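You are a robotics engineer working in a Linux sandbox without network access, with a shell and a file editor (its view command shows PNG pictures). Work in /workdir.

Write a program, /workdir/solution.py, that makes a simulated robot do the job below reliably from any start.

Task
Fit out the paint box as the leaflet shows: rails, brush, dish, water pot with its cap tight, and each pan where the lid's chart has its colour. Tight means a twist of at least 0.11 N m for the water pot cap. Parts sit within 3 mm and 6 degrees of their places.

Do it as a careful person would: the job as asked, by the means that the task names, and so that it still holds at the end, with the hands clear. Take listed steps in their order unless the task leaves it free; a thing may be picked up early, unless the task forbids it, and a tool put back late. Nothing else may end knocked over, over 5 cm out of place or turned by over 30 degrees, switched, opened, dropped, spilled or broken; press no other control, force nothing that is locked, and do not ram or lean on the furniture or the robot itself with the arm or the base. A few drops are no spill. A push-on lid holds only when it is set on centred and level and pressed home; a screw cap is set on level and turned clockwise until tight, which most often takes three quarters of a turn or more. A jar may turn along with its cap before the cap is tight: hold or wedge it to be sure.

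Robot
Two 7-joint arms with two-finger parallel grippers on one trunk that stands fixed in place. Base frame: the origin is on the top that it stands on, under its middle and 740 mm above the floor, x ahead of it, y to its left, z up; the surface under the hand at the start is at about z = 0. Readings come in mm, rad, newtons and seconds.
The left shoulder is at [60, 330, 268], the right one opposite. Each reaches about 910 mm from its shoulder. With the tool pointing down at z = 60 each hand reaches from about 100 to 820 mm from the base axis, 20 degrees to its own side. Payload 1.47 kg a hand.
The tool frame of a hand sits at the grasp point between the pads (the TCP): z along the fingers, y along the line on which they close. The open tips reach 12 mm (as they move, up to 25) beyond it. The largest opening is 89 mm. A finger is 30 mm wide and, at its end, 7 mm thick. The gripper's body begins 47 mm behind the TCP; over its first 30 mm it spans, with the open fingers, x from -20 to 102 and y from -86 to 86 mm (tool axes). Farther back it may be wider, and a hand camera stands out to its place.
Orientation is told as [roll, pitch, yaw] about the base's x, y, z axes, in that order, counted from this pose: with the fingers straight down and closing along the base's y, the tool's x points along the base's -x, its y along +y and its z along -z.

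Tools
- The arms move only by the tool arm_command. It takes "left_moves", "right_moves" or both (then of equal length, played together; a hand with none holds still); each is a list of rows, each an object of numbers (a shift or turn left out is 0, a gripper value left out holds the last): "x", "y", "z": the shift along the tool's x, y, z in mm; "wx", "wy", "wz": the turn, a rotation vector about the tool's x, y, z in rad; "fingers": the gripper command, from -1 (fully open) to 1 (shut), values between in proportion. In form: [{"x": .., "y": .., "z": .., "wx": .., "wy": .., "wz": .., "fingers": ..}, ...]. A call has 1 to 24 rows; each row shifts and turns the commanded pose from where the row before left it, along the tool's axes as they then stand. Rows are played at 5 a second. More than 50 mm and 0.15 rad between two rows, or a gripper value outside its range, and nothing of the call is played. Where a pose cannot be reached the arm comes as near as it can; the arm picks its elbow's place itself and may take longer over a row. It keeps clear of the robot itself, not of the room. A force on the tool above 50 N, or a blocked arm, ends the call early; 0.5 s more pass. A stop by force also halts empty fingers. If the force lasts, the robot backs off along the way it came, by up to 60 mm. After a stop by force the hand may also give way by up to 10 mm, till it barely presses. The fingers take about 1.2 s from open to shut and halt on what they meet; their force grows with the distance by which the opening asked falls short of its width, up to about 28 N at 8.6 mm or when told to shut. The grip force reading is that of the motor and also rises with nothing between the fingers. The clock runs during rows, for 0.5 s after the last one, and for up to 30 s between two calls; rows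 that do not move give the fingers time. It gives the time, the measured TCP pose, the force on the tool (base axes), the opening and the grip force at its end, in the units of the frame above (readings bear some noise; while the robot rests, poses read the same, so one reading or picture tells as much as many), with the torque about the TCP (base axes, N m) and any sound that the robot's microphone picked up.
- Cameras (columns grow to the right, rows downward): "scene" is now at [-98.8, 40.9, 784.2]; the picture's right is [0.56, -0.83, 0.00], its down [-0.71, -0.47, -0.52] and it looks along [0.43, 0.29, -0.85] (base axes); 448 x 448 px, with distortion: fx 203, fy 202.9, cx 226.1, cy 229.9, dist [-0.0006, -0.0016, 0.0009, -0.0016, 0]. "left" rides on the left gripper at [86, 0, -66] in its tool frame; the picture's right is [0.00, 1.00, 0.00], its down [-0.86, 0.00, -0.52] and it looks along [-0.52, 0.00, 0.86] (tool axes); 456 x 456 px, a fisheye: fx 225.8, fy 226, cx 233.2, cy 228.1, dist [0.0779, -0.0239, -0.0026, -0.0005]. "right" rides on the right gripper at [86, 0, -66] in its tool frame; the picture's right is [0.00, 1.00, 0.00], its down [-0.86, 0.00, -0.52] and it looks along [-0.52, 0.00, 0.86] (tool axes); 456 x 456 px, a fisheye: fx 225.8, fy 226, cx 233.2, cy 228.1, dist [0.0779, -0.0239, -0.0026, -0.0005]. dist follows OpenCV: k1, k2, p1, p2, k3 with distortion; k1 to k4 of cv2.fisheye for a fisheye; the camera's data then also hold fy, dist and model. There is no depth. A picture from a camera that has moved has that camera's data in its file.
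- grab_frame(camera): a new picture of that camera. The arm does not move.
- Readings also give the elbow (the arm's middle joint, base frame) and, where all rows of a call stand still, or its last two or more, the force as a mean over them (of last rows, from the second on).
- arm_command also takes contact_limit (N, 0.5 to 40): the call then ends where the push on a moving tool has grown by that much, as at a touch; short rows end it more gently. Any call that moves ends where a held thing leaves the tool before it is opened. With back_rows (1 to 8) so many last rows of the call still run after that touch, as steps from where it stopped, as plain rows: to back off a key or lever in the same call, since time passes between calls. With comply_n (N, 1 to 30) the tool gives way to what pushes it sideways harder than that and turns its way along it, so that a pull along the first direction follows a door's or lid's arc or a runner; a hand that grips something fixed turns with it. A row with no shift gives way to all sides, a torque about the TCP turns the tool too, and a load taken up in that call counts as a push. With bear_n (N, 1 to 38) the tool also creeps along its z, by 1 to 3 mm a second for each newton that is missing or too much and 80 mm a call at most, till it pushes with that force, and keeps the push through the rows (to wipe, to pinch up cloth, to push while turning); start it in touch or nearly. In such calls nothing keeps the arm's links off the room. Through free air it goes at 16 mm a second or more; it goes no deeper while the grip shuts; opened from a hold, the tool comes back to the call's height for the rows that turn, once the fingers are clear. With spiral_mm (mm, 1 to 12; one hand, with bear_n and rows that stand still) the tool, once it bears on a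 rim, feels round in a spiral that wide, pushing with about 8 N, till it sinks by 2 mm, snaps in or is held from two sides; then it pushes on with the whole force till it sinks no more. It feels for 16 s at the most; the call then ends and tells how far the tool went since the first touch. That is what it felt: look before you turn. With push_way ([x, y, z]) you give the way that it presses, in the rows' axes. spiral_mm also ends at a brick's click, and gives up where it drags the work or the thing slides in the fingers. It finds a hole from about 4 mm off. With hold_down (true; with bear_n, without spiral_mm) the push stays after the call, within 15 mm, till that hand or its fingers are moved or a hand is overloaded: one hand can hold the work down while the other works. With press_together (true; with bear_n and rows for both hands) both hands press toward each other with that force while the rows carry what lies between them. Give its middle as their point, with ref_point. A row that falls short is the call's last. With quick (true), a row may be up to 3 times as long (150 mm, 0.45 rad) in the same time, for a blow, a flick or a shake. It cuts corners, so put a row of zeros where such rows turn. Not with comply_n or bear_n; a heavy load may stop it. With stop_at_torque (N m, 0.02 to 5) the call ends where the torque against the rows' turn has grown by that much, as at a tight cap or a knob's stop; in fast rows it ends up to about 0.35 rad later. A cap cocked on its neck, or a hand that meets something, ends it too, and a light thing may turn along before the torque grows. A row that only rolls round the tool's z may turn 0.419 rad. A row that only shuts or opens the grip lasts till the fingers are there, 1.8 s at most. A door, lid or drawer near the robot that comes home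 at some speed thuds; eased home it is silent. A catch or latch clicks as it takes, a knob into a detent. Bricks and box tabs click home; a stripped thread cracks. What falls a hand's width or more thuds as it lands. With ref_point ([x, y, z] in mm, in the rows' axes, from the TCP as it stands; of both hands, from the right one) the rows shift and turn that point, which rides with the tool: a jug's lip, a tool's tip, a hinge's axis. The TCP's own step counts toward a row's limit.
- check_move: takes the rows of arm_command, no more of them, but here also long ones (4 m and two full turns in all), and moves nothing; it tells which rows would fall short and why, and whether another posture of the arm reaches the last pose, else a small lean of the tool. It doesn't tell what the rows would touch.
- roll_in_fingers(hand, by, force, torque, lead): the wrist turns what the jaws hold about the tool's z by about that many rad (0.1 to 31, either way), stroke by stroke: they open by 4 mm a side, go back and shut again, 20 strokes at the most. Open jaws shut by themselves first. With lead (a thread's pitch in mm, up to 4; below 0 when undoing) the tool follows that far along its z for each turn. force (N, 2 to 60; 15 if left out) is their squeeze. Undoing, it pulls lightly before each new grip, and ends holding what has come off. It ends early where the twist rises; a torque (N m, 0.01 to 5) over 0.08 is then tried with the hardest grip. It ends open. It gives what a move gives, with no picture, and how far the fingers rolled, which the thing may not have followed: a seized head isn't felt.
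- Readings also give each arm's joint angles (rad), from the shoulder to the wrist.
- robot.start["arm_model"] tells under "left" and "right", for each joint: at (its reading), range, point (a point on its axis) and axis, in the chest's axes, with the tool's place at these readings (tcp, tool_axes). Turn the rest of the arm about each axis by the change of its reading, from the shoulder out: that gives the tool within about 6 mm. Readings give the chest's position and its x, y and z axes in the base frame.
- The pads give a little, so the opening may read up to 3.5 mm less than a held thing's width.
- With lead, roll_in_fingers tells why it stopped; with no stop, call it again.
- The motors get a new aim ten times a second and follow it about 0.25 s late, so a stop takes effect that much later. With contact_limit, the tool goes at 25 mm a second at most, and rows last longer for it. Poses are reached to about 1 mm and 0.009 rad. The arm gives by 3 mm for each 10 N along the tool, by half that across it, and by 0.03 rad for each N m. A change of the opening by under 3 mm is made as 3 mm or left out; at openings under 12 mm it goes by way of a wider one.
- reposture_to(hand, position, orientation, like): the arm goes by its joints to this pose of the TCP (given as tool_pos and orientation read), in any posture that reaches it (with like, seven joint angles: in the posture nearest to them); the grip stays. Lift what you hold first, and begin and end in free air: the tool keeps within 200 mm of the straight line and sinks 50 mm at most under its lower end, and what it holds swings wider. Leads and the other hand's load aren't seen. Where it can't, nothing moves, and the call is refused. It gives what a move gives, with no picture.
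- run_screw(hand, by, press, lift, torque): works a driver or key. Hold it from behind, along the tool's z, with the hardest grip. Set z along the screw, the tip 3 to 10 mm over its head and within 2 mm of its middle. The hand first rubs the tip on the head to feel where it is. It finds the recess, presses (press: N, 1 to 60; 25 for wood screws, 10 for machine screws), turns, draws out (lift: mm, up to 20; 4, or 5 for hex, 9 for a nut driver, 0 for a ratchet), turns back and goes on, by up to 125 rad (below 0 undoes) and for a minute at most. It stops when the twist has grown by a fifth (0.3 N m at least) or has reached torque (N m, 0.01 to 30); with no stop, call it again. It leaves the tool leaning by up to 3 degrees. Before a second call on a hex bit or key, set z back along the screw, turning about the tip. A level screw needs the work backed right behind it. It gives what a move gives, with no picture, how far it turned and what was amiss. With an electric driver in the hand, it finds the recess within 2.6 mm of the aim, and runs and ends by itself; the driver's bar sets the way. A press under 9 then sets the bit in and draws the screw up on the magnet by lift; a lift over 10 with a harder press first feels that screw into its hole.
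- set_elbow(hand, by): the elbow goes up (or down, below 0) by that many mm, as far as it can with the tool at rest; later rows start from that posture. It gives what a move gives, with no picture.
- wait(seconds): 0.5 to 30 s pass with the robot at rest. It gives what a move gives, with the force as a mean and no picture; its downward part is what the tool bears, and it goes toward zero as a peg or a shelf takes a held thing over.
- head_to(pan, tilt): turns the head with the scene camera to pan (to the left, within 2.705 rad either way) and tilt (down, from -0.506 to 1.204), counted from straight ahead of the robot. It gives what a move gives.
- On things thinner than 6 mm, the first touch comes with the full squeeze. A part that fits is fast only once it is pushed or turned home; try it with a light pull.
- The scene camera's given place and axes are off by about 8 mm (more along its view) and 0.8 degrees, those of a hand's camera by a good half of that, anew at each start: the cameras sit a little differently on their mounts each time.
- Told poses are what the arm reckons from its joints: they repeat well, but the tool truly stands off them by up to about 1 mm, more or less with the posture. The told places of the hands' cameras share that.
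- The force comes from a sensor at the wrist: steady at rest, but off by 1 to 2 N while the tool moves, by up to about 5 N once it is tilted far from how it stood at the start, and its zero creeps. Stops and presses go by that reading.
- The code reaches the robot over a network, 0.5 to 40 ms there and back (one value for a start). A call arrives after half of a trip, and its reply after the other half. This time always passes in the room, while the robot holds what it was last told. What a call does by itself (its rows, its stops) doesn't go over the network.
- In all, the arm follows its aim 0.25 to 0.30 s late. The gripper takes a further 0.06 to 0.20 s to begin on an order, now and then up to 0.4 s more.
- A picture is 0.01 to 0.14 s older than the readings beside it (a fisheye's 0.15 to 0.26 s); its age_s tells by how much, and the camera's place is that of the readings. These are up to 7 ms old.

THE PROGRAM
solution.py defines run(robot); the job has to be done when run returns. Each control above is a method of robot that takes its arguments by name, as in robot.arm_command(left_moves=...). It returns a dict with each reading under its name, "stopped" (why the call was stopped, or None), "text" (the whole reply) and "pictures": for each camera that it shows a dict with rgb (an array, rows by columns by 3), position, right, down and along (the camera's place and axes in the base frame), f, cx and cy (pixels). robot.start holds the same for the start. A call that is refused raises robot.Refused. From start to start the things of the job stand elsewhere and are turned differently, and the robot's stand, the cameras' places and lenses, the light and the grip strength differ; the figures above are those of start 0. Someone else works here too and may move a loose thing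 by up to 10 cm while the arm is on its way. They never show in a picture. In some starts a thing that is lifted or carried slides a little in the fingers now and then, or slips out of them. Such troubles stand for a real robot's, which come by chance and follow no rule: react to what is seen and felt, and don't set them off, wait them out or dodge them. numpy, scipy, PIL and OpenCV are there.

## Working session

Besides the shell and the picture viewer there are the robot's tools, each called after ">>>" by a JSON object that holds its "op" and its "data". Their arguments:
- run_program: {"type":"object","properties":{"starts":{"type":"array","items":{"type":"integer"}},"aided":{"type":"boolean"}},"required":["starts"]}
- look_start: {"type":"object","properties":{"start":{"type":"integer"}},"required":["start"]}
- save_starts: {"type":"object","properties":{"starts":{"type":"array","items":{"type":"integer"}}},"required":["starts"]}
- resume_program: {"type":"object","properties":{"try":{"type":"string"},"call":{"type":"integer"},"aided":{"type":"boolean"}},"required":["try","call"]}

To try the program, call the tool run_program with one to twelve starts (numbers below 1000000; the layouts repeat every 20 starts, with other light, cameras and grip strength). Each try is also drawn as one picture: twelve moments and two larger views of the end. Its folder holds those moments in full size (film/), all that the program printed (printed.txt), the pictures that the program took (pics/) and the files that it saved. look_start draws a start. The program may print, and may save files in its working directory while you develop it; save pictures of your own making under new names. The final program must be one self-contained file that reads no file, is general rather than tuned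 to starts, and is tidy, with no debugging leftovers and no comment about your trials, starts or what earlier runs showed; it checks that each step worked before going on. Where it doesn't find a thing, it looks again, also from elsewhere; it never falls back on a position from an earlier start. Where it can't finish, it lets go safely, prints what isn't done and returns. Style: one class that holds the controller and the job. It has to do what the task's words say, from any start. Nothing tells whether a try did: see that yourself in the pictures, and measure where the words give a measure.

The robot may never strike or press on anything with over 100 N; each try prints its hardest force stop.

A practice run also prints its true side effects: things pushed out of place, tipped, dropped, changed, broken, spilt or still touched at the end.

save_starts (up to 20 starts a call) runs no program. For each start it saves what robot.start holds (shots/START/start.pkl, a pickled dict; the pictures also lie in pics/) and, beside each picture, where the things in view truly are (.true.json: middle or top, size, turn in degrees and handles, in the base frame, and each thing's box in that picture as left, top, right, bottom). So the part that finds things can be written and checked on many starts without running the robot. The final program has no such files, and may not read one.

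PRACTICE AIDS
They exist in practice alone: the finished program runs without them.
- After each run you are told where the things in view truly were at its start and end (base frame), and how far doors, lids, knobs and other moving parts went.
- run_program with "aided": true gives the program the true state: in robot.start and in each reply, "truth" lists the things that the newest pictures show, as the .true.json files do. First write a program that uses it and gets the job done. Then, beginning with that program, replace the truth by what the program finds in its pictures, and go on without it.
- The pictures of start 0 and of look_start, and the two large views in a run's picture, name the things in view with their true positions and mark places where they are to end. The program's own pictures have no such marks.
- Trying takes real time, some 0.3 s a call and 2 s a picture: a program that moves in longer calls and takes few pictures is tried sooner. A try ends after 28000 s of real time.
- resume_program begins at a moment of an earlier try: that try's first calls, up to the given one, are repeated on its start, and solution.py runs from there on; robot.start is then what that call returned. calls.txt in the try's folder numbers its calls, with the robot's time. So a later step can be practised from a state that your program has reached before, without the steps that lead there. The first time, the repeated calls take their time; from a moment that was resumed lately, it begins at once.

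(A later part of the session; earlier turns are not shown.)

```bash
cd /workdir/dev; cat p1_head.py p2_move.py
```

```text
"""Fit out a watercolour box with the left arm, guided by its hand camera and its wrist sensor.

Lengths are in mm, angles in rad, poses are 4 x 4 matrices. A part's frame lies in the middle of its
underside. The box's frame lies in the middle of the tray, level with the floors of its pockets; x runs
along the rails, away from the pot, and y points away from the lid. A seated part's axes are the box's.
"""
import math
from types import SimpleNamespace

import cv2
import numpy as np
from scipy.ndimage import gaussian_filter1d
from scipy.spatial.transform import Rotation

QUARTER = math.pi / 2
CORNERS = np.array([[1, 1, 0], [-1, 1, 0], [-1, -1, 0], [1, -1, 0]])
STEP, RISE, FALL, LINE = range(4)  # edges: any change of colour, lighter outside, darker outside, white line


def frame(x=0.0, y=0.0, z=0.0, yaw=0.0, roll=0.0, pitch=0.0):
    """A pose, or a stack of poses where the values are arrays."""
    values = np.stack(np.broadcast_arrays(x, y, z, yaw, roll, pitch), axis=-1)
    poses = np.tile(np.eye(4), values.shape[:-1] + (1, 1))
    poses[..., :3, :3] = Rotation.from_euler('ZXY', values[..., 3:]).as_matrix()
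    poses[..., :3, 3] = values[..., :3]
    return poses


def shift(values):
    """The pose given by a translation and a rotation vector."""
    pose = np.eye(4)
    pose[:3, :3] = Rotation.from_rotvec(values[3:6]).as_matrix()
    pose[:3, 3] = values[:3]
    return pose


def between(first, second):
    """Translation and rotation vector from one pose to another, in the axes of the first."""
    step = np.linalg.inv(first) @ second
    return np.r_[step[:3, 3], Rotation.from_matrix(step[:3, :3]).as_rotvec()]


def apart(first, second):
    return np.linalg.norm(first[:3, 3] - second[:3, 3])


def carried(poses, points):
    """Points given in the axes of a pose, or of each of a stack of poses, as they lie outside."""
    return points @ np.swapaxes(poses[..., :3, :3], -1, -2) + (poses[:3, 3] if poses.ndim == 2 else poses[:, None, :3, 3])


def heading(pose):
    """The yaw of a part or of the hand, taken from its y axis."""
    return math.atan2(-pose[0, 1], pose[1, 1])


def wrapped(angle, period=2 * math.pi):
    return (angle + period / 2) % period - period / 2


def rectangle(length, width, z, edge, side=0, at=(0, 0), trim=3.0, spacing=3.0):
    """Outline samples, a row each: point, outward normal, kind of edge, and the side it shows from
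    (1 from outside only, -1 from inside only, 0 from anywhere)."""
    rows = []
    for sign in (-1, 1):
        for y in np.linspace(trim - width / 2, width / 2 - trim, round(width / spacing)):
            rows.append([at[0] + sign * length / 2, at[1] + y, z, sign, 0, 0, edge, side])
        for x in np.linspace(trim - length / 2, length / 2 - trim, round(length / spacing)):
            rows.append([at[0] + x, at[1] + sign * width / 2, z, 0, sign, 0, edge, side])
    return np.array(rows, float)


def circle(radius, z, edge, side=0):
    turns = np.linspace(0, 2 * math.pi, 36, endpoint=False)
    return np.array([[radius * c, radius * s, z, c, s, 0, edge, side] for c, s in zip(np.cos(turns), np.sin(turns))])


def brush_outline():
    stations, radii = [-65, -55, -48, -44.5, -33, 20, 40, 60, 65], [0.3, 3.6, 4.3, 4.3, 5.4, 5.4, 5.1, 3.7, 2.8]
    rows = []
    for x in np.arange(-62, 63, 3.0):
        before, radius, after = np.interp([x - 0.5, x, x + 0.5], stations, radii)
        norm = math.hypot(before - after, 1)
        rows += [[x, s * radius, 5.5, (before - after) / norm, s / norm, 0, STEP, 0] for s in (-1, 1)]
    for x, radius in ((-19.5, 5.4), (-44.3, 4.2)):  # the two ends of the ferrule
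        rows += [[x, radius * math.sin(a), 5.5 + radius * math.cos(a), 1, 0, 0, STEP, 0]
                 for a in np.linspace(-0.6, 0.6, 9)]
    return np.array(rows)


def placed(outline, pose):
    return np.c_[carried(pose, outline[:, :3]), outline[:, 3:6] @ pose[:3, :3].T, outline[:, 6:]]


def surface(shape):
    """Samples all round a part, about its middle, a row each: point, run of the edge, normal of the face, and
    what shows there (0 an edge, 1 the part's colour, 2 white)."""
    def ring(outline, z, normal, shows, count):
        outline = outline[np.unique(np.linspace(0, len(outline) - 1, count).round().astype(int))]
        return [[x, y, own if z is None else z, -ny, nx, 0, *(normal or (nx, ny, 0)), shows]
                for x, y, own, nx, ny in outline[:, :5]]

    def patch(z, up, shows):
        return [[x, y, z, 1, 0, 0, 0, 0, up, shows]
                for x in np.linspace(*shape.patch[:2], 4) for y in np.linspace(-1, 1, 3) * shape.patch[2]]

    lower = (shape.outline[:, 7] == 1) & (shape.outline[:, 6] != LINE)
    top, wall = shape.outline[~lower], shape.outline[lower]
    rows = ring(top, None, (0, 0, 1), 0, 16 + len(top) // 6) + patch(shape.face, 1, 1)
    if len(wall):
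        rows += ring(wall, shape.face / 2, None, 1, 20) + ring(wall, 0, (0, 0, -1), 0, 20) + patch(0, -1, 1 + (shape is PAN))
        for z in (2.4, 9.8) if shape is PAN else (0, shape.face):  # a pan is white but for its paint and a band
            rows += ring(wall, z, None, 0, 16)
        half = wall[:, :2].max(0)
        rows += [[*half * corner, z, 0, 0, 1, *np.multiply(corner, face), 0, 0] for z in (3, shape.face - 3)
                 for corner in CORNERS[:, :2] for face in np.eye(2) if shape.turns]
    return (np.array(rows) - np.eye(10)[2] * shape.size[2] / 2).astype(np.float32)


def filling(shape, top=None, spacing=5.0):
    """Points spread through a part, up to a height over its underside."""
    length, width, height = shape.size
    x, y, z = np.meshgrid(*(np.linspace(-1, 1, 2 + round(extent / spacing)) for extent in (length, width, 2 * height)))
    points = np.stack([x * length, y * width, (z + 1) * (top or height)], axis=-1) / 2
    return points[np.hypot(x, y) < (2 if shape.turns else 1.05)]


def gripper(opening):
    """Points on the fingers and on the underside of the gripper's body."""
    layers = [((-15, -7.5, 0, 7.5, 15), (0, 7), 0), ((-15, 15), (0, 7), 8), ((-15, 15), (0, 7), 18),
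              ((-8, 0, 8), (13,), 6), ((-12, 12), (28,), 35)]
    points = [(x, side * (opening / 2 + y), z - FINGER_REACH) for xs, ys, z in layers for x in xs for y in ys for side in (-1, 1)]
    return np.array(points + [(x, y, 47) for x in (-110, -65, -20, 20) for y in (-60, -20, 20, 60)])


# The kit. size: extent; face: height of the outline that shows best; turns: quarter turns after which it looks
# the same again (0: round); grip: height of the TCP over its underside; depth: how far it sinks into its seat;
# patch: where its colour shows (x from, x to, half width).
SLOTS = [-54.0, -27.0, 0.0, 27.0, 54.0]
RAIL = SimpleNamespace(
    size=(139, 36, 14), face=14.3, turns=2, grip=33.0, depth=6, patch=(-66, 66, 15),
    outline=np.vstack([rectangle(138.6, 35.9, 14.3, STEP), rectangle(138.4, 35.4, 0, STEP, 1)]
                      + [rectangle(20, 31, 14.3, STEP, at=(x, 0)) for x in SLOTS]))
BRUSH = SimpleNamespace(
    size=(130, 11, 11), face=5.5, turns=4, grip=26.5, depth=6, patch=(-17, 60, 3.5), outline=brush_outline())
PAN = SimpleNamespace(
    size=(19, 30, 12), face=11.5, turns=2, grip=32.3, depth=4, patch=(-6.5, 6.5, 12),
    outline=np.vstack([rectangle(16.7, 27.8, 11.6, STEP, spacing=2), rectangle(19, 30, 11.4, LINE, 1, trim=4),
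                       rectangle(19, 30, 3.7, STEP, 1, trim=4)]))
DISH = SimpleNamespace(
    size=(50, 40, 15), face=15, turns=2, grip=31.5, depth=6, patch=(-22, 22, 17),
    outline=np.vstack([rectangle(49.4, 39.4, 15, STEP, trim=7), rectangle(44.8, 34.8, 15, STEP, trim=7),
                       rectangle(46.7, 36.7, 0.9, STEP, 1, trim=7)]))
POT = SimpleNamespace(
    size=(40, 40, 29), face=19, turns=1, grip=34.0, depth=6, patch=(-18, 18, 18),
    outline=np.vstack([rectangle(39.8, 39.8, 19, STEP, trim=5), rectangle(39.3, 39.3, 1.7, STEP, 1, trim=5),
                       circle(10.5, 29, RISE)]))
CAP = SimpleNamespace(
    size=(30, 30, 10), face=10, turns=0, grip=28.0, depth=3, patch=(-10, 10, 10),
    outline=np.vstack([circle(14.7, 10, STEP), circle(14.7, 0.7, STEP, 1)]))

RAIL_SEATS = [(33.5, -30.0), (33.5, 30.0)]  # back, front
POT_SEAT, DISH_SEAT, BRUSH_SEAT = (-74.0, -29.0), (-74.0, 29.0), (33.5, 0.0, 14.5)
SLOT_FLOOR, TRAY_TOP, CHART_TOP, BRUSH_REST, BOARD_TOP, TABLE_TOP = 10.0, 6.0, 6.7, 4.2, -4.0, -13.0
SWATCHES = [[(33.5 + x, y) for x in SLOTS] for y in (-160.9, -111.7)]  # rows as RAIL_SEATS
CHART = SimpleNamespace(
    face=CHART_TOP, turns=4, patch=None,
    outline=np.vstack([rectangle(21.5, 32.4, CHART_TOP, RISE, at=at, spacing=6) for row in SWATCHES for at in row]))
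BOX_EXTENT = np.array([[-111.0, -208.0], [111.0, 68.0]])  # with the open lid
BOX_BLOCKS = [  # middle, extent and top of the board, its stops, the tray, the lid, the brush's clips and the walls
    (0, -72, 800, 300, BOARD_TOP), (0, 0, 238, 32, 2), (0, 0, 222, 136, TRAY_TOP), (0, -138, 222, 140, CHART_TOP),
    (5.5, 0, 6, 19, 19), (61.5, 0, 6, 19, 19), (-109.5, -70, 3, 276, 21), (109.5, -70, 3, 276, 21),
    (0, 66.5, 222, 3, 21), (0, -70, 222, 10, 21), (0, -207, 222, 3, 21)]
WHITE, GREY, HANDLE_RED, POT_BLUE = (0.95, 0.95, 0.95), (0.75, 0.75, 0.77), (0.65, 0.2, 0.17), (0.3, 0.5, 0.7)
CAP_LOOSE, CAP_TIGHT, THREAD_LEAD, CAP_TWIST = 26.0, 21.0, 3.0, 0.2

# The robot.
HAND_DOWN = np.diag([-1.0, 1.0, -1.0, 1.0])
FULL_OPENING, FINGER_REACH, WRIST_HEIGHT = 88.8, 25.2, 246.0
CAMERA_DOUBT = np.array([4, 4, 4, 0.01, 0.01, 0.01, 0.01, 3, 3, 0.005])  # mount; focal length, centre, distortion
ARM_DOUBT = np.array([0.4, 0.4, 0.4, 0.0015, 0.0015, 0.0015])
# Only with its wrist folded over does the arm reach close to its own foot. These postures lead there.
FOLDING = [[0.9, -0.1, -1.1, 1.9, -0.1, 1.25, 1.5], [2.3, 0.6, -2.6, 2.3, 0.3, 1.3, 1.0],
           [2.3, 0.85, -2.6, 2.75, -1.2, 0.2, 0.8]]
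FOLDED_HIGH, FOLDED_LOW = [1.54, 0.6, -2.28, 2.28, -2.68, -1.3, 0.78], [1.58, 0.5, -1.87, 2.55, -2.49, -0.86, 0.78]
SHOULDER = np.array([60.0, 330.0])
SWING_RADIUS = 215.0  # the hand passes the arm's foot no nearer than this
WRIST_ROOM = np.array([[-350.0, -184.0], [307.0, 80.0]])  # in the box's frame; keeps the forearm off leaflet and wall
LEANS = (-0.3, 1.05)  # how far the hand can pitch just over the board, camera down and camera up
TRAVEL = 72.0  # height of the TCP over the box's frame at which hand and load clear the kit
SQUEEZE = 9.0  # asking for an opening this much under a part's width gives the full grip
PATIENCE = 2000.0  # seconds on the robot's clock after which nothing is tried again
# Where the hand stands to take pictures: x, y, z and yaw in the box's frame.
CHART_STANDS = [(0, -100, 140, 0.7), (33, -115, TRAVEL, QUARTER), (50, -136, TRAVEL, 0), (33, -150, TRAVEL, -QUARTER),
                (*RAIL_SEATS[0], TRAVEL, 0)]
BOARD_STANDS = [(-190, -72, 185, 0), (-250, -97, 205, -QUARTER), (250, -97, 205, -QUARTER), (290, -72, 185, 0)]
TRAY_STANDS = [(70, -90, 120, -QUARTER), (55, -10, 130, 0)]


class PaintBoxJob:
    """The arm's controller, its eyes and the steps of the job."""

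    def __init__(self, robot):
        self.robot = robot
        self.reading = robot.start
        self.camera_fix = np.zeros(10)
        self.white = np.full(3, 210.0)
        self.ground = None
        self.box = None
        self.parts = []
        self.cleared = []  # where parts have been taken from the board
        self.cap_tight = False
        self.random = np.random.default_rng(0)

    # ---------------------------------------------------------------- moving

    def pose_of(self, arm):
        """The TCP's frame with z up and the camera on its -x side."""
        pose = frame(*self.reading[arm + '_tool_pos'])
        pose[:3, :3] = Rotation.from_euler('xyz', self.reading[arm + '_orientation']).as_matrix()
        return pose

    @property
    def hand(self):
        return self.pose_of('left')

    @property
    def opening(self):
        return self.reading['left_opening']

    @staticmethod
    def rows(start, poses, pace, turn_pace=0.14):
        rows = []
        for goal in poses:
            way, turn = goal[:3, 3] - start[:3, 3], between(start, goal)[3:]
            count = max(1, math.ceil(np.linalg.norm(way) / pace), math.ceil(np.linalg.norm(turn) / turn_pace))
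            for _ in range(count):
                after = frame(*way / count) @ start @ shift(np.r_[0, 0, 0, turn / count])
                step = between(start @ HAND_DOWN, after @ HAND_DOWN)
                rows.append(dict(zip(('x', 'y', 'z', 'wx', 'wy', 'wz'), step.tolist())))
                start = after
        return rows

    def play(self, rows, arm='left', **options):
        """Play rows; False if something stopped them."""
        for first in range(0, len(rows), 24):
            self.reading = self.robot.arm_command(**{arm + '_moves': rows[first:first + 24]}, **options)
            if self.reading['stopped']:
                return False
        return True

    def move(self, *poses, pace=45.0, opening=None, rest=0, **options):
        rows = self.rows(self.hand, poses, pace) + [{}] * rest
        if opening is not None:
            rows[0] = dict(rows[0], fingers=1 - 2 * min(opening / FULL_OPENING, 1))
        return self.play(rows, **options)

    def set_fingers(self, opening):
        self.move(opening=opening, rest=1)

    def bear(self, force):
        self.move(rest=2, bear_n=force)

    def level(self, pose, height=TRAVEL):
        """The upright pose, at a height over the box's frame and within the wrist's room, that leads to a pose."""
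        spot = np.clip(between(self.box, pose @ frame(z=WRIST_HEIGHT / 2))[:2], *WRIST_ROOM)
        return self.box @ frame(*spot, height, heading(pose) - heading(self.box))

    def over(self, pose):
        """A pose moved straight up to where the hand can travel."""
        return frame(z=max(self.box[2, 3] + TRAVEL - pose[2, 3], 0)) @ pose

    def lift(self):
        """Go straight up and set the hand upright."""
        if self.hand[2, 3] < self.box[2, 3] + TRAVEL - 3 or self.hand[2, 2] < 0.998:
            self.move(frame(z=8) @ self.hand, self.over(self.hand), self.level(self.hand), pace=15, rest=1)

    @staticmethod
    def wound(pose):
        """The hand's yaw, counted so that it stays within the range of the wrist."""
        middle = math.atan2(*(pose[:2, 3] - SHOULDER)[::-1]) + 0.9
        return middle + wrapped(heading(pose) - middle)

    def route(self, start, goal):
        """Poses on the way to a goal, bowed out round the arm's own foot."""
        ends = np.array([start[:3, 3], goal[:3, 3]]) - [*SHOULDER, 0]
        radii = np.linalg.norm(ends[:, :2], axis=1)
        yaw, turn = self.wound(start), self.wound(goal) - self.wound(start)
        distance = np.linalg.norm(ends[1] - ends[0])
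        length = 0.7 * np.linalg.norm((ends[1] - ends[0])[:2]) + 100 * abs(turn)
        poses = []
        for share in np.linspace(0, 1, 1 + math.ceil(max(distance / 34, abs(turn) / 0.135)))[1:-1]:
            spot = ends[0] + share * (ends[1] - ends[0])
            least = min(SWING_RADIUS, radii[0] + share * length, radii[1] + (1 - share) * length)
            spot[:2] *= max(1, least / np.linalg.norm(spot[:2]))
            poses.append(frame(*spot + [*SHOULDER, 0], yaw + share * turn))
        return poses + [goal]

    def travel(self, goal, opening=None):
        """Go to a pose over the kit and come to rest there; False if the hand did not get there."""
        self.move(*self.route(self.hand, goal), opening=opening, rest=2)
        error = between(self.hand, goal)
        return np.linalg.norm(error[:3]) < 5 and np.linalg.norm(error[3:]) < 0.05

    def has_room(self, poses):
        wrists = carried(np.linalg.inv(self.box), poses[..., :3, 3] + WRIST_HEIGHT * poses[..., :3, 2])[..., :2]
        return np.all((wrists > WRIST_ROOM[0]) & (wrists < WRIST_ROOM[1]), axis=-1)

    def reaches(self, goal, opening=None):
        """Whether the arm can get down to a pose from where it is, with some room to spare."""
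        if not self.has_room(goal):
            return False
        if opening is not None and abs(opening - self.opening) > 4:
            self.set_fingers(opening)  # open fingers need more room beside the arm's foot
        inward = (SHOULDER - goal[:2, 3]) / np.linalg.norm(SHOULDER - goal[:2, 3])
        poses = self.route(self.hand, self.level(goal))[::4] + [self.level(goal), goal, frame(*4 * inward) @ goal]
        return 'every row is in reach' in self.robot.check_move(left_moves=self.rows(self.hand, poses, 500, 1.5))['text']

    def take_posture(self, pose, joints):
        angles = Rotation.from_matrix(pose[:3, :3]).as_euler('xyz')
        self.reading = self.robot.reposture_to(hand='left', position=pose[:3, 3].tolist(),
                                               orientation=angles.tolist(), like=list(joints))

    def hand_at(self, joints):
        """Where the left hand stands at these joint angles."""
        model, pose = self.robot.start['arm_model']['left'], frame(*self.robot.start['chest position'])
        for axis, point, zero, angle in zip(model['axis'], np.array(model['point']), model['at'], joints):
            pose = pose @ shift(np.r_[point, np.multiply(axis, angle - zero)]) @ frame(*-point)
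        tool = frame(*model['tcp'])
        tool[:3, :3] = np.transpose(model['tool_axes'])
        return pose @ tool @ HAND_DOWN

    def get_ready(self):
        """Take the right arm out of the way and fold the left wrist over, high above the table."""
        self.play(self.rows(self.pose_of('right'), [frame(400, -250, 320)], 45), arm='right')
        self.travel(frame(330, 450, 330, -0.52), FULL_OPENING)
        for joints in FOLDING:
            self.take_posture(self.hand_at(joints), joints)
        self.take_posture(frame(290, 400, 260, 1.75), FOLDED_HIGH)

    def centre_arm(self):
        """Come back in front of the shoulder and undo the drift of the elbow."""
        middle = frame(*SHOULDER + [240, 0], self.box[2, 3] + 97, QUARTER)
        self.lift()
        self.move(*self.route(self.hand, middle))
        if np.abs(np.subtract(self.reading['left_joint angles'], FOLDED_LOW)).max() > 0.15:
            try:
                self.take_posture(middle, FOLDED_LOW)
            except self.robot.Refused:
                self.move(frame(z=120) @ middle)
                self.take_posture(frame(z=120) @ middle, FOLDED_HIGH)

    def look(self):
        picture = self.robot.grab_frame(camera='left')['pictures']['left']
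        camera = frame(*picture['position'])
        camera[:3, :3] = np.column_stack([picture['right'], picture['down'], picture['along']])
        return SimpleNamespace(
            image=np.asarray(picture['rgb'], np.float32), camera=camera, tool=self.hand @ HAND_DOWN,
            opening=self.opening, dist=picture['dist'], centre=np.array([picture['cx'], picture['cy']]),
            focal=np.array([picture['f'], picture['fy']]))

    def look_from(self, stands):
        """Pictures from hand poses given in the box's frame."""
        views = []
        for stand in stands:
            self.travel(self.level(self.box @ frame(*stand), stand[2]), FULL_OPENING)
            views.append(self.look())
        return views

    def look_round(self, pose):
        """Close pictures of a spot from four sides."""
        x, y = between(self.box, pose)[:2]
        lane = np.clip(y + 45, -60, 0)
        ahead, yaw = (120, 0) if x < WRIST_ROOM[1, 0] - 90 else (-120, math.pi)
        self.centre_arm()
        return self.look_from([(x + along, lane - across, 100, yaw)
                               for along, across in ((0, 100), (0, 0), (ahead, 0), (ahead, 100))])
```

```bash
cd /workdir/dev; cat p3_see.py
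```

```text
    # ---------------------------------------------------------------- seeing

    def project(self, view, points, fix=None):
        """Pixels of points in the base frame, through the fisheye with the corrections found for it."""
        fix = self.camera_fix if fix is None else fix
        local = carried(np.linalg.inv(view.camera @ shift(fix)), points)
        radius = np.hypot(local[..., 0], local[..., 1]) + 1e-9
        angle = np.minimum(np.arctan2(radius, local[..., 2]), 1.4)
        k1, k2, k3, k4 = view.dist
        scale = angle * np.polyval([k4, k3, k2, k1 + fix[9], 1], angle ** 2) * (1 + fix[6]) / radius
        return view.centre + fix[7:9] + view.focal * local[..., :2] * scale[..., None]

    def in_sight(self, view, points, pixels):
        """Which points lie within the picture and are not hidden by the hand."""
        size = view.image.shape[0]
        seen = (np.linalg.norm(pixels - view.centre, axis=-1) < 0.53 * size)
        seen &= (pixels.min(-1) > 4) & (pixels.max(-1) < size - 5)
        to_tool = np.linalg.inv(view.tool)
        eye = (to_tool @ view.camera @ shift(self.camera_fix))[:3, 3]
        rays = carried(to_tool, points) - eye
        for finger_x in (16, 0, -16):
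            share = (finger_x - eye[0]) / np.minimum(rays[..., 0], -1e-6)
            beside = np.abs(eye[1] + share * rays[..., 1]) - view.opening / 2
            above = FINGER_REACH + 1 - eye[2] - share * rays[..., 2]
            seen &= ~((share < 1) & ((above > 55) | (above > 0) & (beside > -1) & (beside < 12 + above)))
        return seen

    @staticmethod
    def sample(view, pixels):
        pixels = pixels.astype(np.float32)
        return cv2.remap(view.image, pixels[..., 0], pixels[..., 1], cv2.INTER_LINEAR, borderMode=cv2.BORDER_REPLICATE)

    def trace(self, view, outline, pose):
        """The visible samples of an outline: their pixels, normals in the picture, and how they move with the pose."""
        points, normals = np.split(placed(outline, pose)[:, :6], 2, axis=1)
        sight = view.camera[:3, 3] - points
        sight /= np.linalg.norm(sight, axis=1, keepdims=True)
        pixels = self.project(view, points)
        keep = self.in_sight(view, points, pixels) & (sight[:, 2] > 0.45)
        keep &= (outline[:, 7] == 0) | (outline[:, 7] * (sight * normals).sum(1) > 0.2)
        points, normals, pixels, outline = points[keep], normals[keep], pixels[keep], outline[keep]
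        along = self.project(view, points + 0.1 * np.cross(pose[:3, 2], normals)) - pixels
        across = along[:, ::-1] * [-1, 1] / np.linalg.norm(along, axis=1, keepdims=True)
        moved = [self.project(view, carried(pose @ shift(step), outline[:, :3])) for step in 1e-4 * np.eye(6)]
        rates = ((np.array(moved) - pixels) * across).sum(2).T / 1e-4
        return SimpleNamespace(keep=keep, pixels=pixels, across=across, rates=rates, edges=outline[:, 6].astype(int))

    def responses(self, view, trace, reach):
        """How strongly each sample's kind of edge shows along its normal, in quarter pixels up to reach."""
        steps = np.arange(-4 * reach - 12, 4 * reach + 13) / 4
        if not len(trace.pixels):
            return np.zeros((0, len(steps) - 24))
        colours = self.sample(view, trace.pixels[:, None] + steps[:, None] * trace.across[:, None])
        colours /= colours.mean((1, 2), keepdims=True) + 25
        slope = 4 * gaussian_filter1d(colours, 3, axis=1, order=1)
        ridge = -40 * gaussian_filter1d(colours.min(2), 4.5, axis=1, order=2)
        kinds = np.array([np.sqrt((slope ** 2).mean(2)), slope.mean(2), -slope.mean(2), ridge])
        return np.maximum(kinds[trace.edges, np.arange(len(colours)), 12:-12], 0)

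    def misses(self, view, trace, reach=2):
        """Pixels from each sample to the edge next to it; NaN where there is none."""
        strength = self.responses(view, trace, reach)
        before, middle, after = strength[:, :-2], strength[:, 1:-1], strength[:, 2:]
        offsets = np.arange(1 - 4 * reach, 4 * reach) / 4 + (after - before) / (2 * middle - before - after + 1e-9) / 8
        merit = np.where((middle > before) & (middle >= after) & (middle > 0.025), middle / (1 + offsets ** 2), 0)
        best = np.arange(len(merit)), merit.argmax(1)
        return np.where(merit[best] > 0, offsets[best], np.nan)

    def align(self, view, outline, pose, spread):
        """The pose within the spread (six half ranges in the pose's axes) whose outline lies best on edges."""
        trace = self.trace(view, outline, pose)
        if len(trace.rates) < 12:
            return pose
        reach = math.ceil((np.abs(trace.rates) @ spread).max()) + 1
        strength = self.responses(view, trace, reach)
        counts = np.ceil(np.sqrt((trace.rates ** 2).mean(0)) * spread / 0.5).astype(int)
        axes = [np.linspace(-half, half, 2 * count + 1) for half, count in zip(spread, counts)]
        trials = np.stack(np.meshgrid(*axes), -1).reshape(-1, 6)
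        scores = sum(row[np.rint(4 * (trials @ rate + reach)).astype(int)]
                     for row, rate in zip(strength / (strength + 0.08), trace.rates))
        return pose @ shift(trials[scores.argmax()])

    def fit(self, view, outline, pose, spread, slack=(0, 0, 0, 0, 0, 0)):
        """Align an outline and refine its pose; slack frees further axes a little in the refinement alone.
        Returns the pose and the share of the outline that lies on edges."""
        start = pose = self.align(view, outline, pose, np.array(spread, float))
        stiffness = np.diag(1 / (np.maximum(spread, slack) + 1e-6) ** 2)
        for _ in range(4):
            trace = self.trace(view, outline, pose)
            if len(trace.rates) < 12:
                return pose, 0.0
            misses = self.misses(view, trace)
            found = np.isfinite(misses)
            rates, misses = trace.rates[found], misses[found]
            weighted = rates.T / (0.5 + 2 * misses ** 2)
            step = np.linalg.solve(weighted @ rates + stiffness, weighted @ misses + stiffness @ between(pose, start))
            pose = pose @ shift(step)
        return pose, float((np.abs(misses - rates @ step) < 0.8).sum() / len(found))

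    @staticmethod
    def tint(colours):
        """Colours with the light's strength taken out."""
        colours = np.asarray(colours) + 0.02
        return colours / np.linalg.norm(colours, axis=-1, keepdims=True)

    def colour_at(self, view, pose, patch):
        """The median colour of a level patch (x from, x to, half width), white balanced; None if out of sight."""
        x, y = np.meshgrid(np.linspace(patch[0], patch[1], 9), np.linspace(-patch[2], patch[2], 9))
        points = carried(pose, np.dstack([x, y, 0 * x]))
        pixels = self.project(view, points)
        colours = self.sample(view, pixels)[self.in_sight(view, points, pixels)]
        return np.median(colours, axis=0) / self.white if len(colours) > 20 else None

    def plan(self, views, z, low, high):
        """The pictures laid flat on a level plane, a pixel to the mm: the run of their edges and their tints."""
        x, y = np.meshgrid(np.arange(low[0], high[0]), np.arange(low[1], high[1]))
        points = np.dstack([x, y, np.full_like(x, z)])
        runs, layers, total = 0, [], 1e-6
        for view in views:
            pixels = self.project(view, points)
            image = self.sample(view, pixels)
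            sight = view.camera[:3, 3] - points
            steep = sight[..., 2] / np.linalg.norm(sight, axis=2)
            weight = self.in_sight(view, points, pixels) * np.maximum(steep - 0.45, 0) ** 3
            smooth = cv2.GaussianBlur(np.log(image + 25), (0, 0), 0.6)
            gx, gy = (cv2.Sobel(smooth, -1, *order, scale=1 / 8) for order in ((1, 0), (0, 1)))
            tensor = np.dstack([(gx * gx - gy * gy).mean(2), (2 * gx * gy).mean(2), (gx * gx + gy * gy).mean(2)])
            tensor = cv2.GaussianBlur(tensor, (0, 0), 0.8)
            runs = runs + weight[..., None] * tensor[..., :2] / (tensor[..., 2:] + 0.04 * np.sqrt(tensor[..., 2:]) + 1e-4)
            layers.append((weight, np.float32(image / self.white)))
            total = total + weight
        return SimpleNamespace(z=z, low=np.array(low), runs=(runs / total[..., None]).astype(np.float32),
                               layers=[(np.float32(weight / total), colours) for weight, colours in layers])

    def likeness(self, plan, colour):
        """How much each spot of a plan looks like a colour, by its tint and by its lightness among what is round it."""
        like = 0
        for weight, colours in plan.layers:
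            light = cv2.blur(np.linalg.norm(colours, axis=2), (2, 2)) + 1e-3
            light /= cv2.dilate(light, np.ones((25, 25)))
            unlike = (1 - self.tint(colours) @ self.tint(colour)) / 0.025
            unlike += np.log((light + 0.1) / (np.linalg.norm(colour) / 1.7 + 0.1)) ** 2
            like = like + weight * (np.exp(-unlike) + 1e-3)
        return np.float32(like)

    def candidates(self, plan, shape, colour, count):
        """The poses in a plan that are most like an upright shape of that colour, best first."""
        outline = shape.outline[(shape.outline[:, 7] == 0) & (np.abs(shape.outline[:, 2] - shape.face) < 1)]
        middle = frame(*-outline[:, :3].mean(0))
        outline = placed(outline, middle)
        half = math.ceil(np.linalg.norm(outline[:, :2], axis=1).max()) + 1
        like = None if colour is None else self.likeness(plan, colour)
        yaws = np.arange(0, shape.turns * QUARTER + 1e-6, min(4 / half, 0.2))
        y, x = np.mgrid[-half:half + 1, -half:half + 1]
        scores = []
        for yaw in yaws:
            turned = placed(outline, frame(half, half, 0, yaw))
            doubled = (turned[:, 3] + 1j * turned[:, 4]) ** 2 / len(turned)
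            kernel = np.zeros(x.shape, complex)
            np.add.at(kernel, tuple(np.rint(turned[:, 1::-1]).astype(int).T), doubled)
            score = cv2.filter2D(plan.runs[..., 0], -1, kernel.real) + cv2.filter2D(plan.runs[..., 1], -1, kernel.imag)
            if colour is not None:
                local = (x + 1j * y) * np.exp(-1j * yaw)
                inside = (local.real > shape.patch[0]) & (local.real < shape.patch[1]) & (abs(local.imag) < shape.patch[2])
                score *= cv2.filter2D(like, -1, inside / inside.sum())
            scores.append(score)
        best, turn = np.max(scores, axis=0), np.argmax(scores, axis=0)
        found = []
        for _ in range(count):
            _, score, _, spot = cv2.minMaxLoc(best)
            found.append((score, frame(*(plan.low + spot), plan.z, yaws[turn[spot[::-1]]]) @ middle))
            cv2.circle(best, spot, 15, -1, -1)
        return found

    @staticmethod
    def judge(maps, samples, spots, turns):
        """How well a part's edges and colours fit the pictures, for many places of its middle and many turns.
        Each map is a camera's place and its picture laid flat, on the left for tops and on the right for sides."""
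        points, runs, normals = (turns.astype(np.float32).transpose(1, 0, 2) @ samples[:, k:k + 3].T for k in (0, 3, 6))
        points += spots.T[..., None]
        kinds = np.eye(3, dtype=np.float32)[samples[:, 9].astype(int)]
        found, shown = 0, 0
        for eye, image in maps:
            sight = eye[:, None, None] - points
            slope = sight[:2] / sight[2]
            x, y = eye[:2, None, None] - slope * eye[2]
            values = cv2.remap(image, np.where(normals[2] > 0.5, x, x + len(image)), y, cv2.INTER_LINEAR)
            a, b = runs[:2] - slope * runs[2]
            edge = (values[..., 0] * (b * b - a * a) - values[..., 1] * 2 * a * b) / (a * a + b * b + 1e-3)
            weight = np.clip((normals * sight).sum(0) / sight[2], 0, 0.6) * (values[..., 3] > 0)
            found += weight * (edge * kinds[:, 0] + values[..., 2] * kinds[:, 1] + values[..., 3] * kinds[:, 2])
            shown += weight
        found, shown = found @ kinds, shown @ kinds
        edges, colour = (found[:, :2] / (shown[:, :2] + 0.06 * kinds.sum(0)[:2])).T
        return np.maximum(edges, 0) * np.sqrt(colour * found[:, 1:].sum(1) / (shown[:, 1:].sum(1) + 1))

    def box_outline(self):
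        """The chart's swatches and the far walls of the empty pockets."""
        pieces = [CHART.outline]
        for part in self.parts:
            if part.seat[2, 3] == 0 and not part.seated:
                length, width = np.add(part.shape.size[:2], 1)
                pieces += [rectangle(length, width, z, edge, -1, part.seat[:2, 3], spacing=5)
                           for z, edge in ((TRAY_TOP, RISE), (0, FALL))]
        return np.vstack(pieces)

    def calibrate(self, views):
        """Find the camera's true mount and lens, and the box's pose, from several views of the chart."""
        sightings = []
        for view in views:
            pose, support = self.fit(view, CHART.outline, self.box, (9, 9, 0, 0, 0, 0), (9, 9, 9, 0.03, 0.03, 0.03))
            trace = self.trace(view, CHART.outline, pose)
            misses = self.misses(view, trace)
            good = np.abs(misses) < 1.2
            if support > 0.6 and good.sum() > 40:
                sightings.append((view, CHART.outline[trace.keep][good, :3], trace.across[good],
                                  (trace.pixels + misses[:, None] * trace.across)[good]))
        if len(sightings) < 3:
            raise RuntimeError('the chart could not be measured')

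        def errors(sighting, values):
            view, points, across, pixels = sighting
            return ((self.project(view, carried(self.box @ frame(*values[10:12], 0, values[12]), points), values[:10])
                     - pixels) * across).sum(1)

        doubt = np.r_[CAMERA_DOUBT, 50, 50, 1, np.tile(ARM_DOUBT, len(sightings))]
        values = np.r_[self.camera_fix, np.zeros(len(doubt) - 10)]
        for _ in range(6):
            normal, pull = np.diag(doubt ** -2), values / doubt ** 2
            for index, sighting in enumerate(sightings):
                own = 13 + 6 * index + np.arange(6)  # each view's share of the arm's own error
                local = values[:13] + np.r_[values[own], np.zeros(7)]
                error = errors(sighting, local)
                rates = np.zeros((len(error), len(values)))
                rates[:, :13] = np.transpose([errors(sighting, local + step) - error for step in 1e-5 * np.eye(13)]) / 1e-5
                rates[:, own] = rates[:, :6]
                weighted = rates.T / (0.1 + error ** 2)
                normal, pull = normal + weighted @ rates, pull + weighted @ error
            values -= np.linalg.solve(normal, pull)
        self.camera_fix, self.box = values[:10], self.box @ frame(*values[10:12], 0, values[12])
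```

```bash
cd /workdir/dev; sed -n 1,330p p4_job.py
```

```text
    # ---------------------------------------------------------------- finding

    def find_box(self):
        """Find the box by the chart in its lid, looking round from high up. Returns the picture that shows it."""
        floor = -TABLE_TOP if self.box is None else self.box[2, 3]
        for bearing in (0.3, -0.4, 0.9, -0.9):
            spot = SHOULDER + 240 * np.array([math.cos(bearing), math.sin(bearing)])
            self.travel(frame(*spot, 260, bearing + 1.45))
            view = self.look()
            plan = self.plan([view], floor + CHART_TOP, spot - 300, spot + 300)
            score, pose = self.candidates(plan, CHART, None, 1)[0]
            if score > 0.5:
                both = pose, pose @ frame(*2 * np.mean(SWATCHES, (0, 1)), 0, math.pi)
                trays = [self.colour_at(view, box @ frame(z=TRAY_TOP), (-100, -45, 60)) for box in both]
                self.note_box(both[np.argmin([np.inf if tray is None else tray.sum() for tray in trays])])
                return view
        raise RuntimeError('the paint box was not found')

    def note_box(self, pose):
        """Take a new pose for the box; the board and all that lies on it go along."""
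        change = np.eye(4) if self.box is None else pose @ np.linalg.inv(self.box)
        self.box, self.cleared = pose, [change @ spot for spot in self.cleared]
        for part in self.parts:
            part.pose = None if part.pose is None else change @ part.pose

    def see_box(self, view):
        """Keep track of the box's pose; False if this picture does not show it where it stood."""
        pose, _ = self.fit(view, self.box_outline(), self.box, (5, 5, 0, 0, 0, 0), (5, 5, 0.7, 0, 0, 0.01))
        _, support = self.fit(view, CHART.outline, pose, (0, 0, 0, 0, 0, 0))
        inks = [self.colour_at(view, pose @ frame(*at, CHART_TOP), PAN.patch) for row in SWATCHES for at in row]
        pans = [part for part in self.parts if part.shape is PAN]
        gaps = [np.linalg.norm(self.tint(ink) - self.tint(pan.colour)) for ink, pan in zip(inks, pans) if ink is not None]
        self.note('box', pose, np.median(gaps or [1]), support)
        if support < 0.6 or np.median(gaps or [1]) > 0.2:
            return False
        x, y, _, _, _, yaw = between(self.box, pose)
        trust = 1.0 if math.hypot(x, y) > 2.5 else 0.5
        self.note_box(self.box @ frame(trust * x, trust * y, 0, trust * yaw))
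        return True

    def regain_box(self):
        """Make sure of the box's pose, searching for it anew if need be."""
        for _ in range(3):
            self.centre_arm()
            self.travel(self.box @ frame(*CHART_STANDS[-1]))
            if self.see_box(self.look()):
                return
            self.see_box(self.find_box())
        raise RuntimeError('the box could not be seen')

    def study_box(self):
        """Calibrate the camera on the chart, feel how high the tray stands, then list the parts and find them."""
        self.set_fingers(FULL_OPENING)
        near = [self.find_box()] + self.look_from(CHART_STANDS)
        for _ in range(2):
            self.calibrate(near)
        floor = self.box @ frame(*RAIL_SEATS[0], FINGER_REACH)
        if self.move(frame(z=-15) @ floor, pace=4, opening=12, contact_limit=3):
            raise RuntimeError('the tray was not felt')
        self.bear(3)
        self.box[2, 3] = self.hand[2, 3] - FINGER_REACH
        self.centre_arm()
        far = self.look_from(BOARD_STANDS)
        for _ in range(2):
            self.calibrate(near + far)
        self.white = self.white * self.shade(near[:1] + far, -45, -136, CHART_TOP, (-6, 6, 50))
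        self.ground = np.max([self.shade(near[:1] + far, x, -70, BOARD_TOP, (-15, 15, 120)) for x in (-160, 160)], 0)
        self.list_parts(near)
        self.survey(far, self.parts)
        self.note('fix', self.camera_fix * [1, 1, 1, 1e3, 1e3, 1e3, 100, 1, 1, 100], self.box, self.white, self.ground)

    def shade(self, views, x, y, z, patch):
        """The colour of a patch given in the box's frame; NaN if none of the views shows it."""
        colours = [self.colour_at(view, self.box @ frame(x, y, z), patch) for view in views]
        return np.median([colour for colour in colours if colour is not None] or [[np.nan] * 3], axis=0)

    def list_parts(self, views):
        """The parts in the leaflet's order; each pan gets the colour that the chart shows for its slot."""
        def add(name, shape, colour, seat, ways, base=None):
            self.parts.append(SimpleNamespace(
                name=name, shape=shape, colour=np.array(colour), seat=frame(*seat), ways=ways, base=base,
                pose=None, last=None, held=None, misses=[], drags=0, jams=0, seated=False, trouble='not begun'))
            return self.parts[-1]

        rails = [add(f'{row} rail', RAIL, GREY, seat, [0, 2]) for row, seat in zip(('back', 'front'), RAIL_SEATS)]
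        add('brush', BRUSH, HANDLE_RED, BRUSH_SEAT, [0, 2])
        for rail, swatches in zip(rails, SWATCHES):
            for number, (x, y) in enumerate(swatches, 1):
                inks = [self.shade([view], x, y, CHART_TOP, PAN.patch)
                        / self.shade([view], x - 13.5, y, CHART_TOP, (-0.8, 0.8, 12)) for view in views]
                add(f'pan {number} of the {rail.name}', PAN, np.nanmedian(inks, axis=0),
                    (x, rail.seat[1, 3], SLOT_FLOOR), [0, 1] if number == 1 else [0, 2], rail)
        add('dish', DISH, WHITE, DISH_SEAT, [1, 0, 3, 2])
        pot = add('water pot', POT, POT_BLUE, POT_SEAT, [1, 0, 3, 2])
        add('cap', CAP, WHITE, (*POT_SEAT, CAP_TIGHT), [1, 0], pot)

    def over_box(self, pose, margin=0.0):
        spot = between(self.box, pose)[:2]
        return bool(np.all((spot > BOX_EXTENT[0] - margin) & (spot < BOX_EXTENT[1] + margin)))

    @staticmethod
    def rests(part):
        return [BOARD_TOP, BRUSH_REST] if part.shape is BRUSH else [BOARD_TOP]

    def settled(self, part, pose):
        """The level pose of a part that lies upright on the board; None if it lies in any other way."""
        half = frame(z=part.shape.size[2] / 2)
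        flat = frame(*(pose @ half)[:3, 3], heading(pose)) @ np.linalg.inv(half)
        rest = min(self.box[2, 3] + np.array(self.rests(part)), key=lambda z: abs(z - flat[2, 3]))
        slope = np.abs(pose[2, :2] * part.shape.size[:2]).max()
        if abs(flat[2, 3] - rest) > 3.5 or slope > 6.5 or pose[2, 2] < 0 or self.over_box(pose):
            return None
        flat[2, 3] = rest
        return flat

    def rate(self, view, part, pose, spread=3.0):
        """Fit a part near a pose: its pose there, and how surely it is that part (0 to 1; NaN if out of sight)."""
        shape = part.shape
        turn = 1.5 * spread / max(shape.size) if shape.turns else 0
        pose, support = self.fit(view, shape.outline, pose, (spread, spread, 0, 0, 0, turn))
        length, width = np.add(shape.size[:2], 50) / 2
        seen = self.colour_at(view, pose @ frame(z=shape.face), shape.patch)
        around = self.colour_at(view, pose, (-length, length, width))
        if seen is None or around is None:
            return pose, np.nan
        rivals = [other.colour for other in self.parts if other.shape is shape and not other.seated]
        colours = np.array([part.colour] + rivals)
        gaps = np.linalg.norm(self.tint(colours) - self.tint(seen), axis=1) / 0.15
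        if not self.over_box(pose, 20) and np.linalg.norm(self.tint(around) - self.tint(self.ground)) < 0.1:
            lightness = np.linalg.norm(seen) * self.ground.sum() / around.sum()  # the board tells the light
            gaps = np.hypot(gaps, np.log((lightness + 0.2) / (np.linalg.norm(colours, axis=1) + 0.2)) / 0.6)
        return pose, support * math.exp(gaps.min() ** 2 - 1.25 * gaps[0] ** 2)

    def relief(self, part, points, margin=0):
        """How high the things stand at these points, this part left out; a margin widens or narrows them."""
        blocks = [(self.box @ frame(x, y), size) for x, y, *size in BOX_BLOCKS]
        for other in self.parts:
            if other.base is None and other.shape is not BRUSH or other.shape is PAN and other.base.seated:
                blocks.append((self.box @ other.seat, (*other.shape.size[:2], 0)))  # its pocket
            if other is not part and other.pose is not None:
                blocks.append((other.pose, other.shape.size))
        to_map = frame(500, 350) @ np.linalg.inv(self.box)
        tops = np.full((600, 1000), self.box[2, 3] + TABLE_TOP, np.float32)
        for pose, size in blocks:
            corners = carried(to_map @ pose, CORNERS * size / 2)[:, :2]
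            cv2.fillConvexPoly(tops, np.rint(corners).astype(np.int32), pose[2, 3] + size[2])
        tops = (cv2.dilate if margin > 0 else cv2.erode)(tops, np.ones((2 * abs(margin) + 1,) * 2))
        x, y, _ = np.moveaxis(np.rint(carried(to_map, points)).astype(int), -1, 0)
        return tops[np.clip(y, 0, 599), np.clip(x, 0, 999)]

    def unrest(self, part, spots, turns):
        """By how many mm a part would float, on any side of its middle, or be sunk into what is under it."""
        arms = (filling(part.shape, spacing=15) - [0, 0, part.shape.size[2] / 2]) @ turns.transpose(0, 2, 1)
        points = spots[:, None] + arms
        gaps = points[..., 2] - self.relief(part, points, 4)
        floating = [np.where(sign * arms[..., axis] > 1, gaps, 99).min(1) for axis in (0, 1) for sign in (-1, 1)]
        return np.max(floating + [(self.relief(part, points, -3) - points[..., 2]).max(1)], axis=0).clip(0)

    def crowding(self, part, points):
        """A cost for each set of points that lies in or close beside anything but this part."""
        depths = [np.clip(self.relief(part, points, margin) - points[..., 2], 0, 3).max(-1) for margin in (0, 2, 5)]
        return 4 * depths[0] + 0.6 * depths[1] + 0.15 * depths[2]

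    def locate(self, views, part, near):
        """Find a part that may lie any way up round a pose: try a great many poses and improve on the best.
        Returns how well it fits, and the pose."""
        shape, random = part.shape, self.random
        samples, size = surface(shape), np.array(shape.size)
        corner = np.r_[near[:2, 3] - 200, self.box[2, 3] + 15]
        sharp = []
        for view in views:
            plan = self.plan([view], corner[2], corner[:2], corner[:2] + 400)
            # Tops have some gloss; sides get their light from the board.
            halves = [np.dstack([plan.runs] + [self.likeness(plan, np.add(colour, 0.08) * light)
                                               for colour in (part.colour, WHITE)]) for light in (0.9, 0.55 * self.ground)]
            sharp.append((np.float32(view.camera[:3, 3] - corner), np.hstack(halves)))

        def scores(spots, turns, blur):
            maps = [(eye, cv2.GaussianBlur(image, (0, 0), blur)) for eye, image in sharp]
            fits = np.concatenate([self.judge(maps, samples, spots[k:k + 400] - corner, turns[k:k + 400])
                                   for k in range(0, len(spots), 400)])
            x, y, _ = carried(np.linalg.inv(self.box), spots).T
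            pictured = (y < -225) | (abs(x) < 110) & (y < -85)  # the leaflet and the chart show the same colours
            fits *= np.where(pictured, 0.7, 1) * np.where(turns[:, 2, 2] > 0.7, 1, 0.9)
            for miss in part.misses:
                fits *= np.where(np.linalg.norm(spots - miss, axis=1) < 30, 0.92, 1)
            good = fits > fits.max() / 4
            fits[good] *= 1 + 1 / (1 + (self.unrest(part, spots[good], turns[good]) / (3 + 3 * blur)) ** 2)
            return fits / 2

        count = 600000
        loose = np.array([shape is not BRUSH, 1, 1]) / np.hypot(np.roll(size, 1), np.roll(size, 2))
        flips = Rotation.create_group('O').as_matrix()
        flips = flips[(abs(flips[:, 0, 0]) > 0.5) | (size[0] < 100)]
        flips = flips[(flips[:, 2, 2] > 0.5) | (shape is not BRUSH)]
        odds = (abs(flips[:, 2]) @ size) ** -2.0
        yaws = heading(near) + random.normal(size=count) * random.choice([0.25, 1.0], count)
        turns = (Rotation.from_rotvec(np.outer(yaws, [0, 0, 1])).as_matrix() @ random.choice(flips, count, p=odds / odds.sum())
                 @ Rotation.from_rotvec(random.normal(size=(count, 3)) * loose * 10).as_matrix())
        spots = near[:3, 3] + random.uniform(-110, 110, (count, 3))
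        spots[:, 2] = self.relief(part, spots) + abs(turns[:, 2]) @ size / 2 + random.exponential(6, count) - 4
        fits = scores(spots, turns, 2.0)
        for keep, tries, rounds, reach, blur in ((2500, 15, 4, 3.0, 1.5), (400, 40, 6, 2.0, 0.8), (40, 150, 6, 0.8, 0.3)):
            order = np.argsort(-fits)
            _, unlike = np.unique(np.c_[spots // 5, np.round(turns[:, 2] * [0, 0, 1.4])][order], axis=0, return_index=True)
            best = order[np.sort(unlike)[:keep]]
            spots, turns, keep = spots[best], turns[best], len(best)
            for _ in range(rounds):
                steps = (random.normal(size=(keep, tries, 6)) * np.linspace(0, reach, tries)[:, None]).reshape(-1, 6)
                spots = np.repeat(spots, tries, 0) + steps[:, :3]
                turns = np.repeat(turns, tries, 0) @ Rotation.from_rotvec(steps[:, 3:] * loose * 3).as_matrix()
                fits = scores(spots, turns, blur)
                best = np.arange(keep) * tries + fits.reshape(keep, tries).argmax(1)
                spots, turns, fits = spots[best], turns[best], fits[best]
        self.dbg = spots, turns, fits
        pose = frame(*spots[fits.argmax()])
        pose[:3, :3] = turns[fits.argmax()]
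        return fits.max(), pose @ frame(z=-size[2] / 2)

    def survey(self, views, parts):
        """Look for parts that lie upright on the board, and note the poses of those that show."""
        corners = carried(self.box, np.array([[x, y, 0] for x in (-430, 430) for y in (-240, 120)]))[:, :2]
        plans = {}
        for part in parts:
            best = 0.18
            for z in self.box[2, 3] + part.shape.face + np.array(self.rests(part)):
                if z not in plans:
                    plans[z] = self.plan(views, z, corners.min(0), corners.max(0))
                for score, pose in self.candidates(plans[z], part.shape, part.colour, 8):
                    if score > best and self.relief(part, pose[:3, 3]) < pose[2, 3] + 4:
                        sights = [view.camera[:3, 3] - pose[:3, 3] for view in views]
                        ratings = [self.rate(view, part, pose)[1] for view, sight in zip(views, sights)
                                   if sight[2] > 0.7 * np.linalg.norm(sight)]
                        merit = score * np.mean([rating for rating in ratings if rating > 0] or [0])
                        self.note('   cand', part.name, score, pose, merit / score) if merit > .12 else None
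                        if merit > best:
                            best, part.pose = merit, pose

    def find(self, part):
        """Look for a part closely where it was last, then all over the board, then closely everywhere."""
        self.regain_box()
        best, pose = 0.2, None
        near = self.box if part.last is None else part.last
        places = [self.box @ frame(x, y) for x in range(-320, 321, 160) for y in (10, -140)]
        for place in [near] + sorted(places, key=lambda place: apart(near, place)):
            score, found = self.locate(self.look_round(place), part, place)
            self.note('located', score, found)
            if score > best:
                best, pose = score, found
            if best > 0.3 or self.reading['clock'] > PATIENCE:
                break
            if place is near:
                self.survey(self.look_from(BOARD_STANDS), [part])
                if part.pose is not None:
                    return
        if pose is None:
            raise RuntimeError('not found')
        part.pose = pose

    # ---------------------------------------------------------------- handling

    @staticmethod
    def grip_pose(shape, way):
        """The hand's pose in the frame of a part that it holds, so many quarter turns round."""
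        return frame(5.0 if shape is BRUSH else 0.0, 0, shape.grip, way * QUARTER)

    @staticmethod
    def width(shape, grip):
        """How wide a part is between the fingers, for a pose of the hand in the part's frame."""
        return shape.size[np.abs(grip[:3, 1]).argmax()]

    @staticmethod
    def lose(part, pose):
        part.pose, part.last = None, pose

    def choose_grip(self, part):
        """A grip with which a part can go straight from the board to its seat; None if it lies too awkwardly."""
        shape, seat, flat = part.shape, self.box @ part.seat, self.settled(part, part.pose)
        if flat is None:
            return None
        if not shape.turns:
            flat = frame(*flat[:3, 3], heading(seat))
        alike = [flat @ frame(yaw=turn * QUARTER) for turn in range(0, 4, shape.turns or 1)]
        for way in part.ways:
            grip = self.grip_pose(shape, way)
            fingers = gripper(self.width(shape, grip) + 9)
            if self.reaches(seat @ grip) or self.reaches(seat @ grip, self.width(shape, grip) + 4):
                for pose in sorted(alike, key=lambda pose: abs(between(pose, seat)[5])):
                    if self.crowding(part, carried(pose @ grip, fingers)) < 2 and self.reaches(pose @ grip):
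                        part.pose = pose
                        return grip
        return None

    def approach(self, part, grip):
        """Hover over a part; True once it is seen to lie still under the hand."""
        for _ in range(3):
            expected = part.pose
            self.travel(self.level(expected @ grip), self.width(part.shape, grip) + 9)
            part.pose, sureness = self.rate(self.look(), part, expected, 4)
            self.note('hover', part.pose, sureness, round(heading(grip) / QUARTER))
            if not sureness > 0.45:
                break
            if apart(expected, part.pose) < 3:
                return True
        self.lose(part, expected)
        return False

    def holds(self, part):
        gone = 'left the tool' in (self.reading['stopped'] or '')
        return not gone and abs(self.opening - self.width(part.shape, np.linalg.inv(part.held))) < 3.5

    def see_held(self, view, part):
        """Note where a part sits along the fingers. Returns how far off that is from where it was thought to sit,
        and the share of its outline that shows there."""
        outline = placed(part.shape.outline, frame(yaw=heading(part.held)))
        expected = self.hand @ frame(*part.held[:3, 3])
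        pose, support = self.fit(view, outline, expected, (12, 0, 0, 0, 0, 0), (0, 1, 0.3, 0, 0.003, 0.01))
        along = between(expected, pose)[0]
        part.held = frame(along) @ part.held
        self.note('held', part.held, along, support)
        return abs(along), support

    def let_go(self, part, play=3.6):
        """Open just enough to clear the part, and lift the hand."""
        self.lose(part, self.hand @ part.held)
        part.held = None
        self.set_fingers(self.opening + play)
        self.lift()
```

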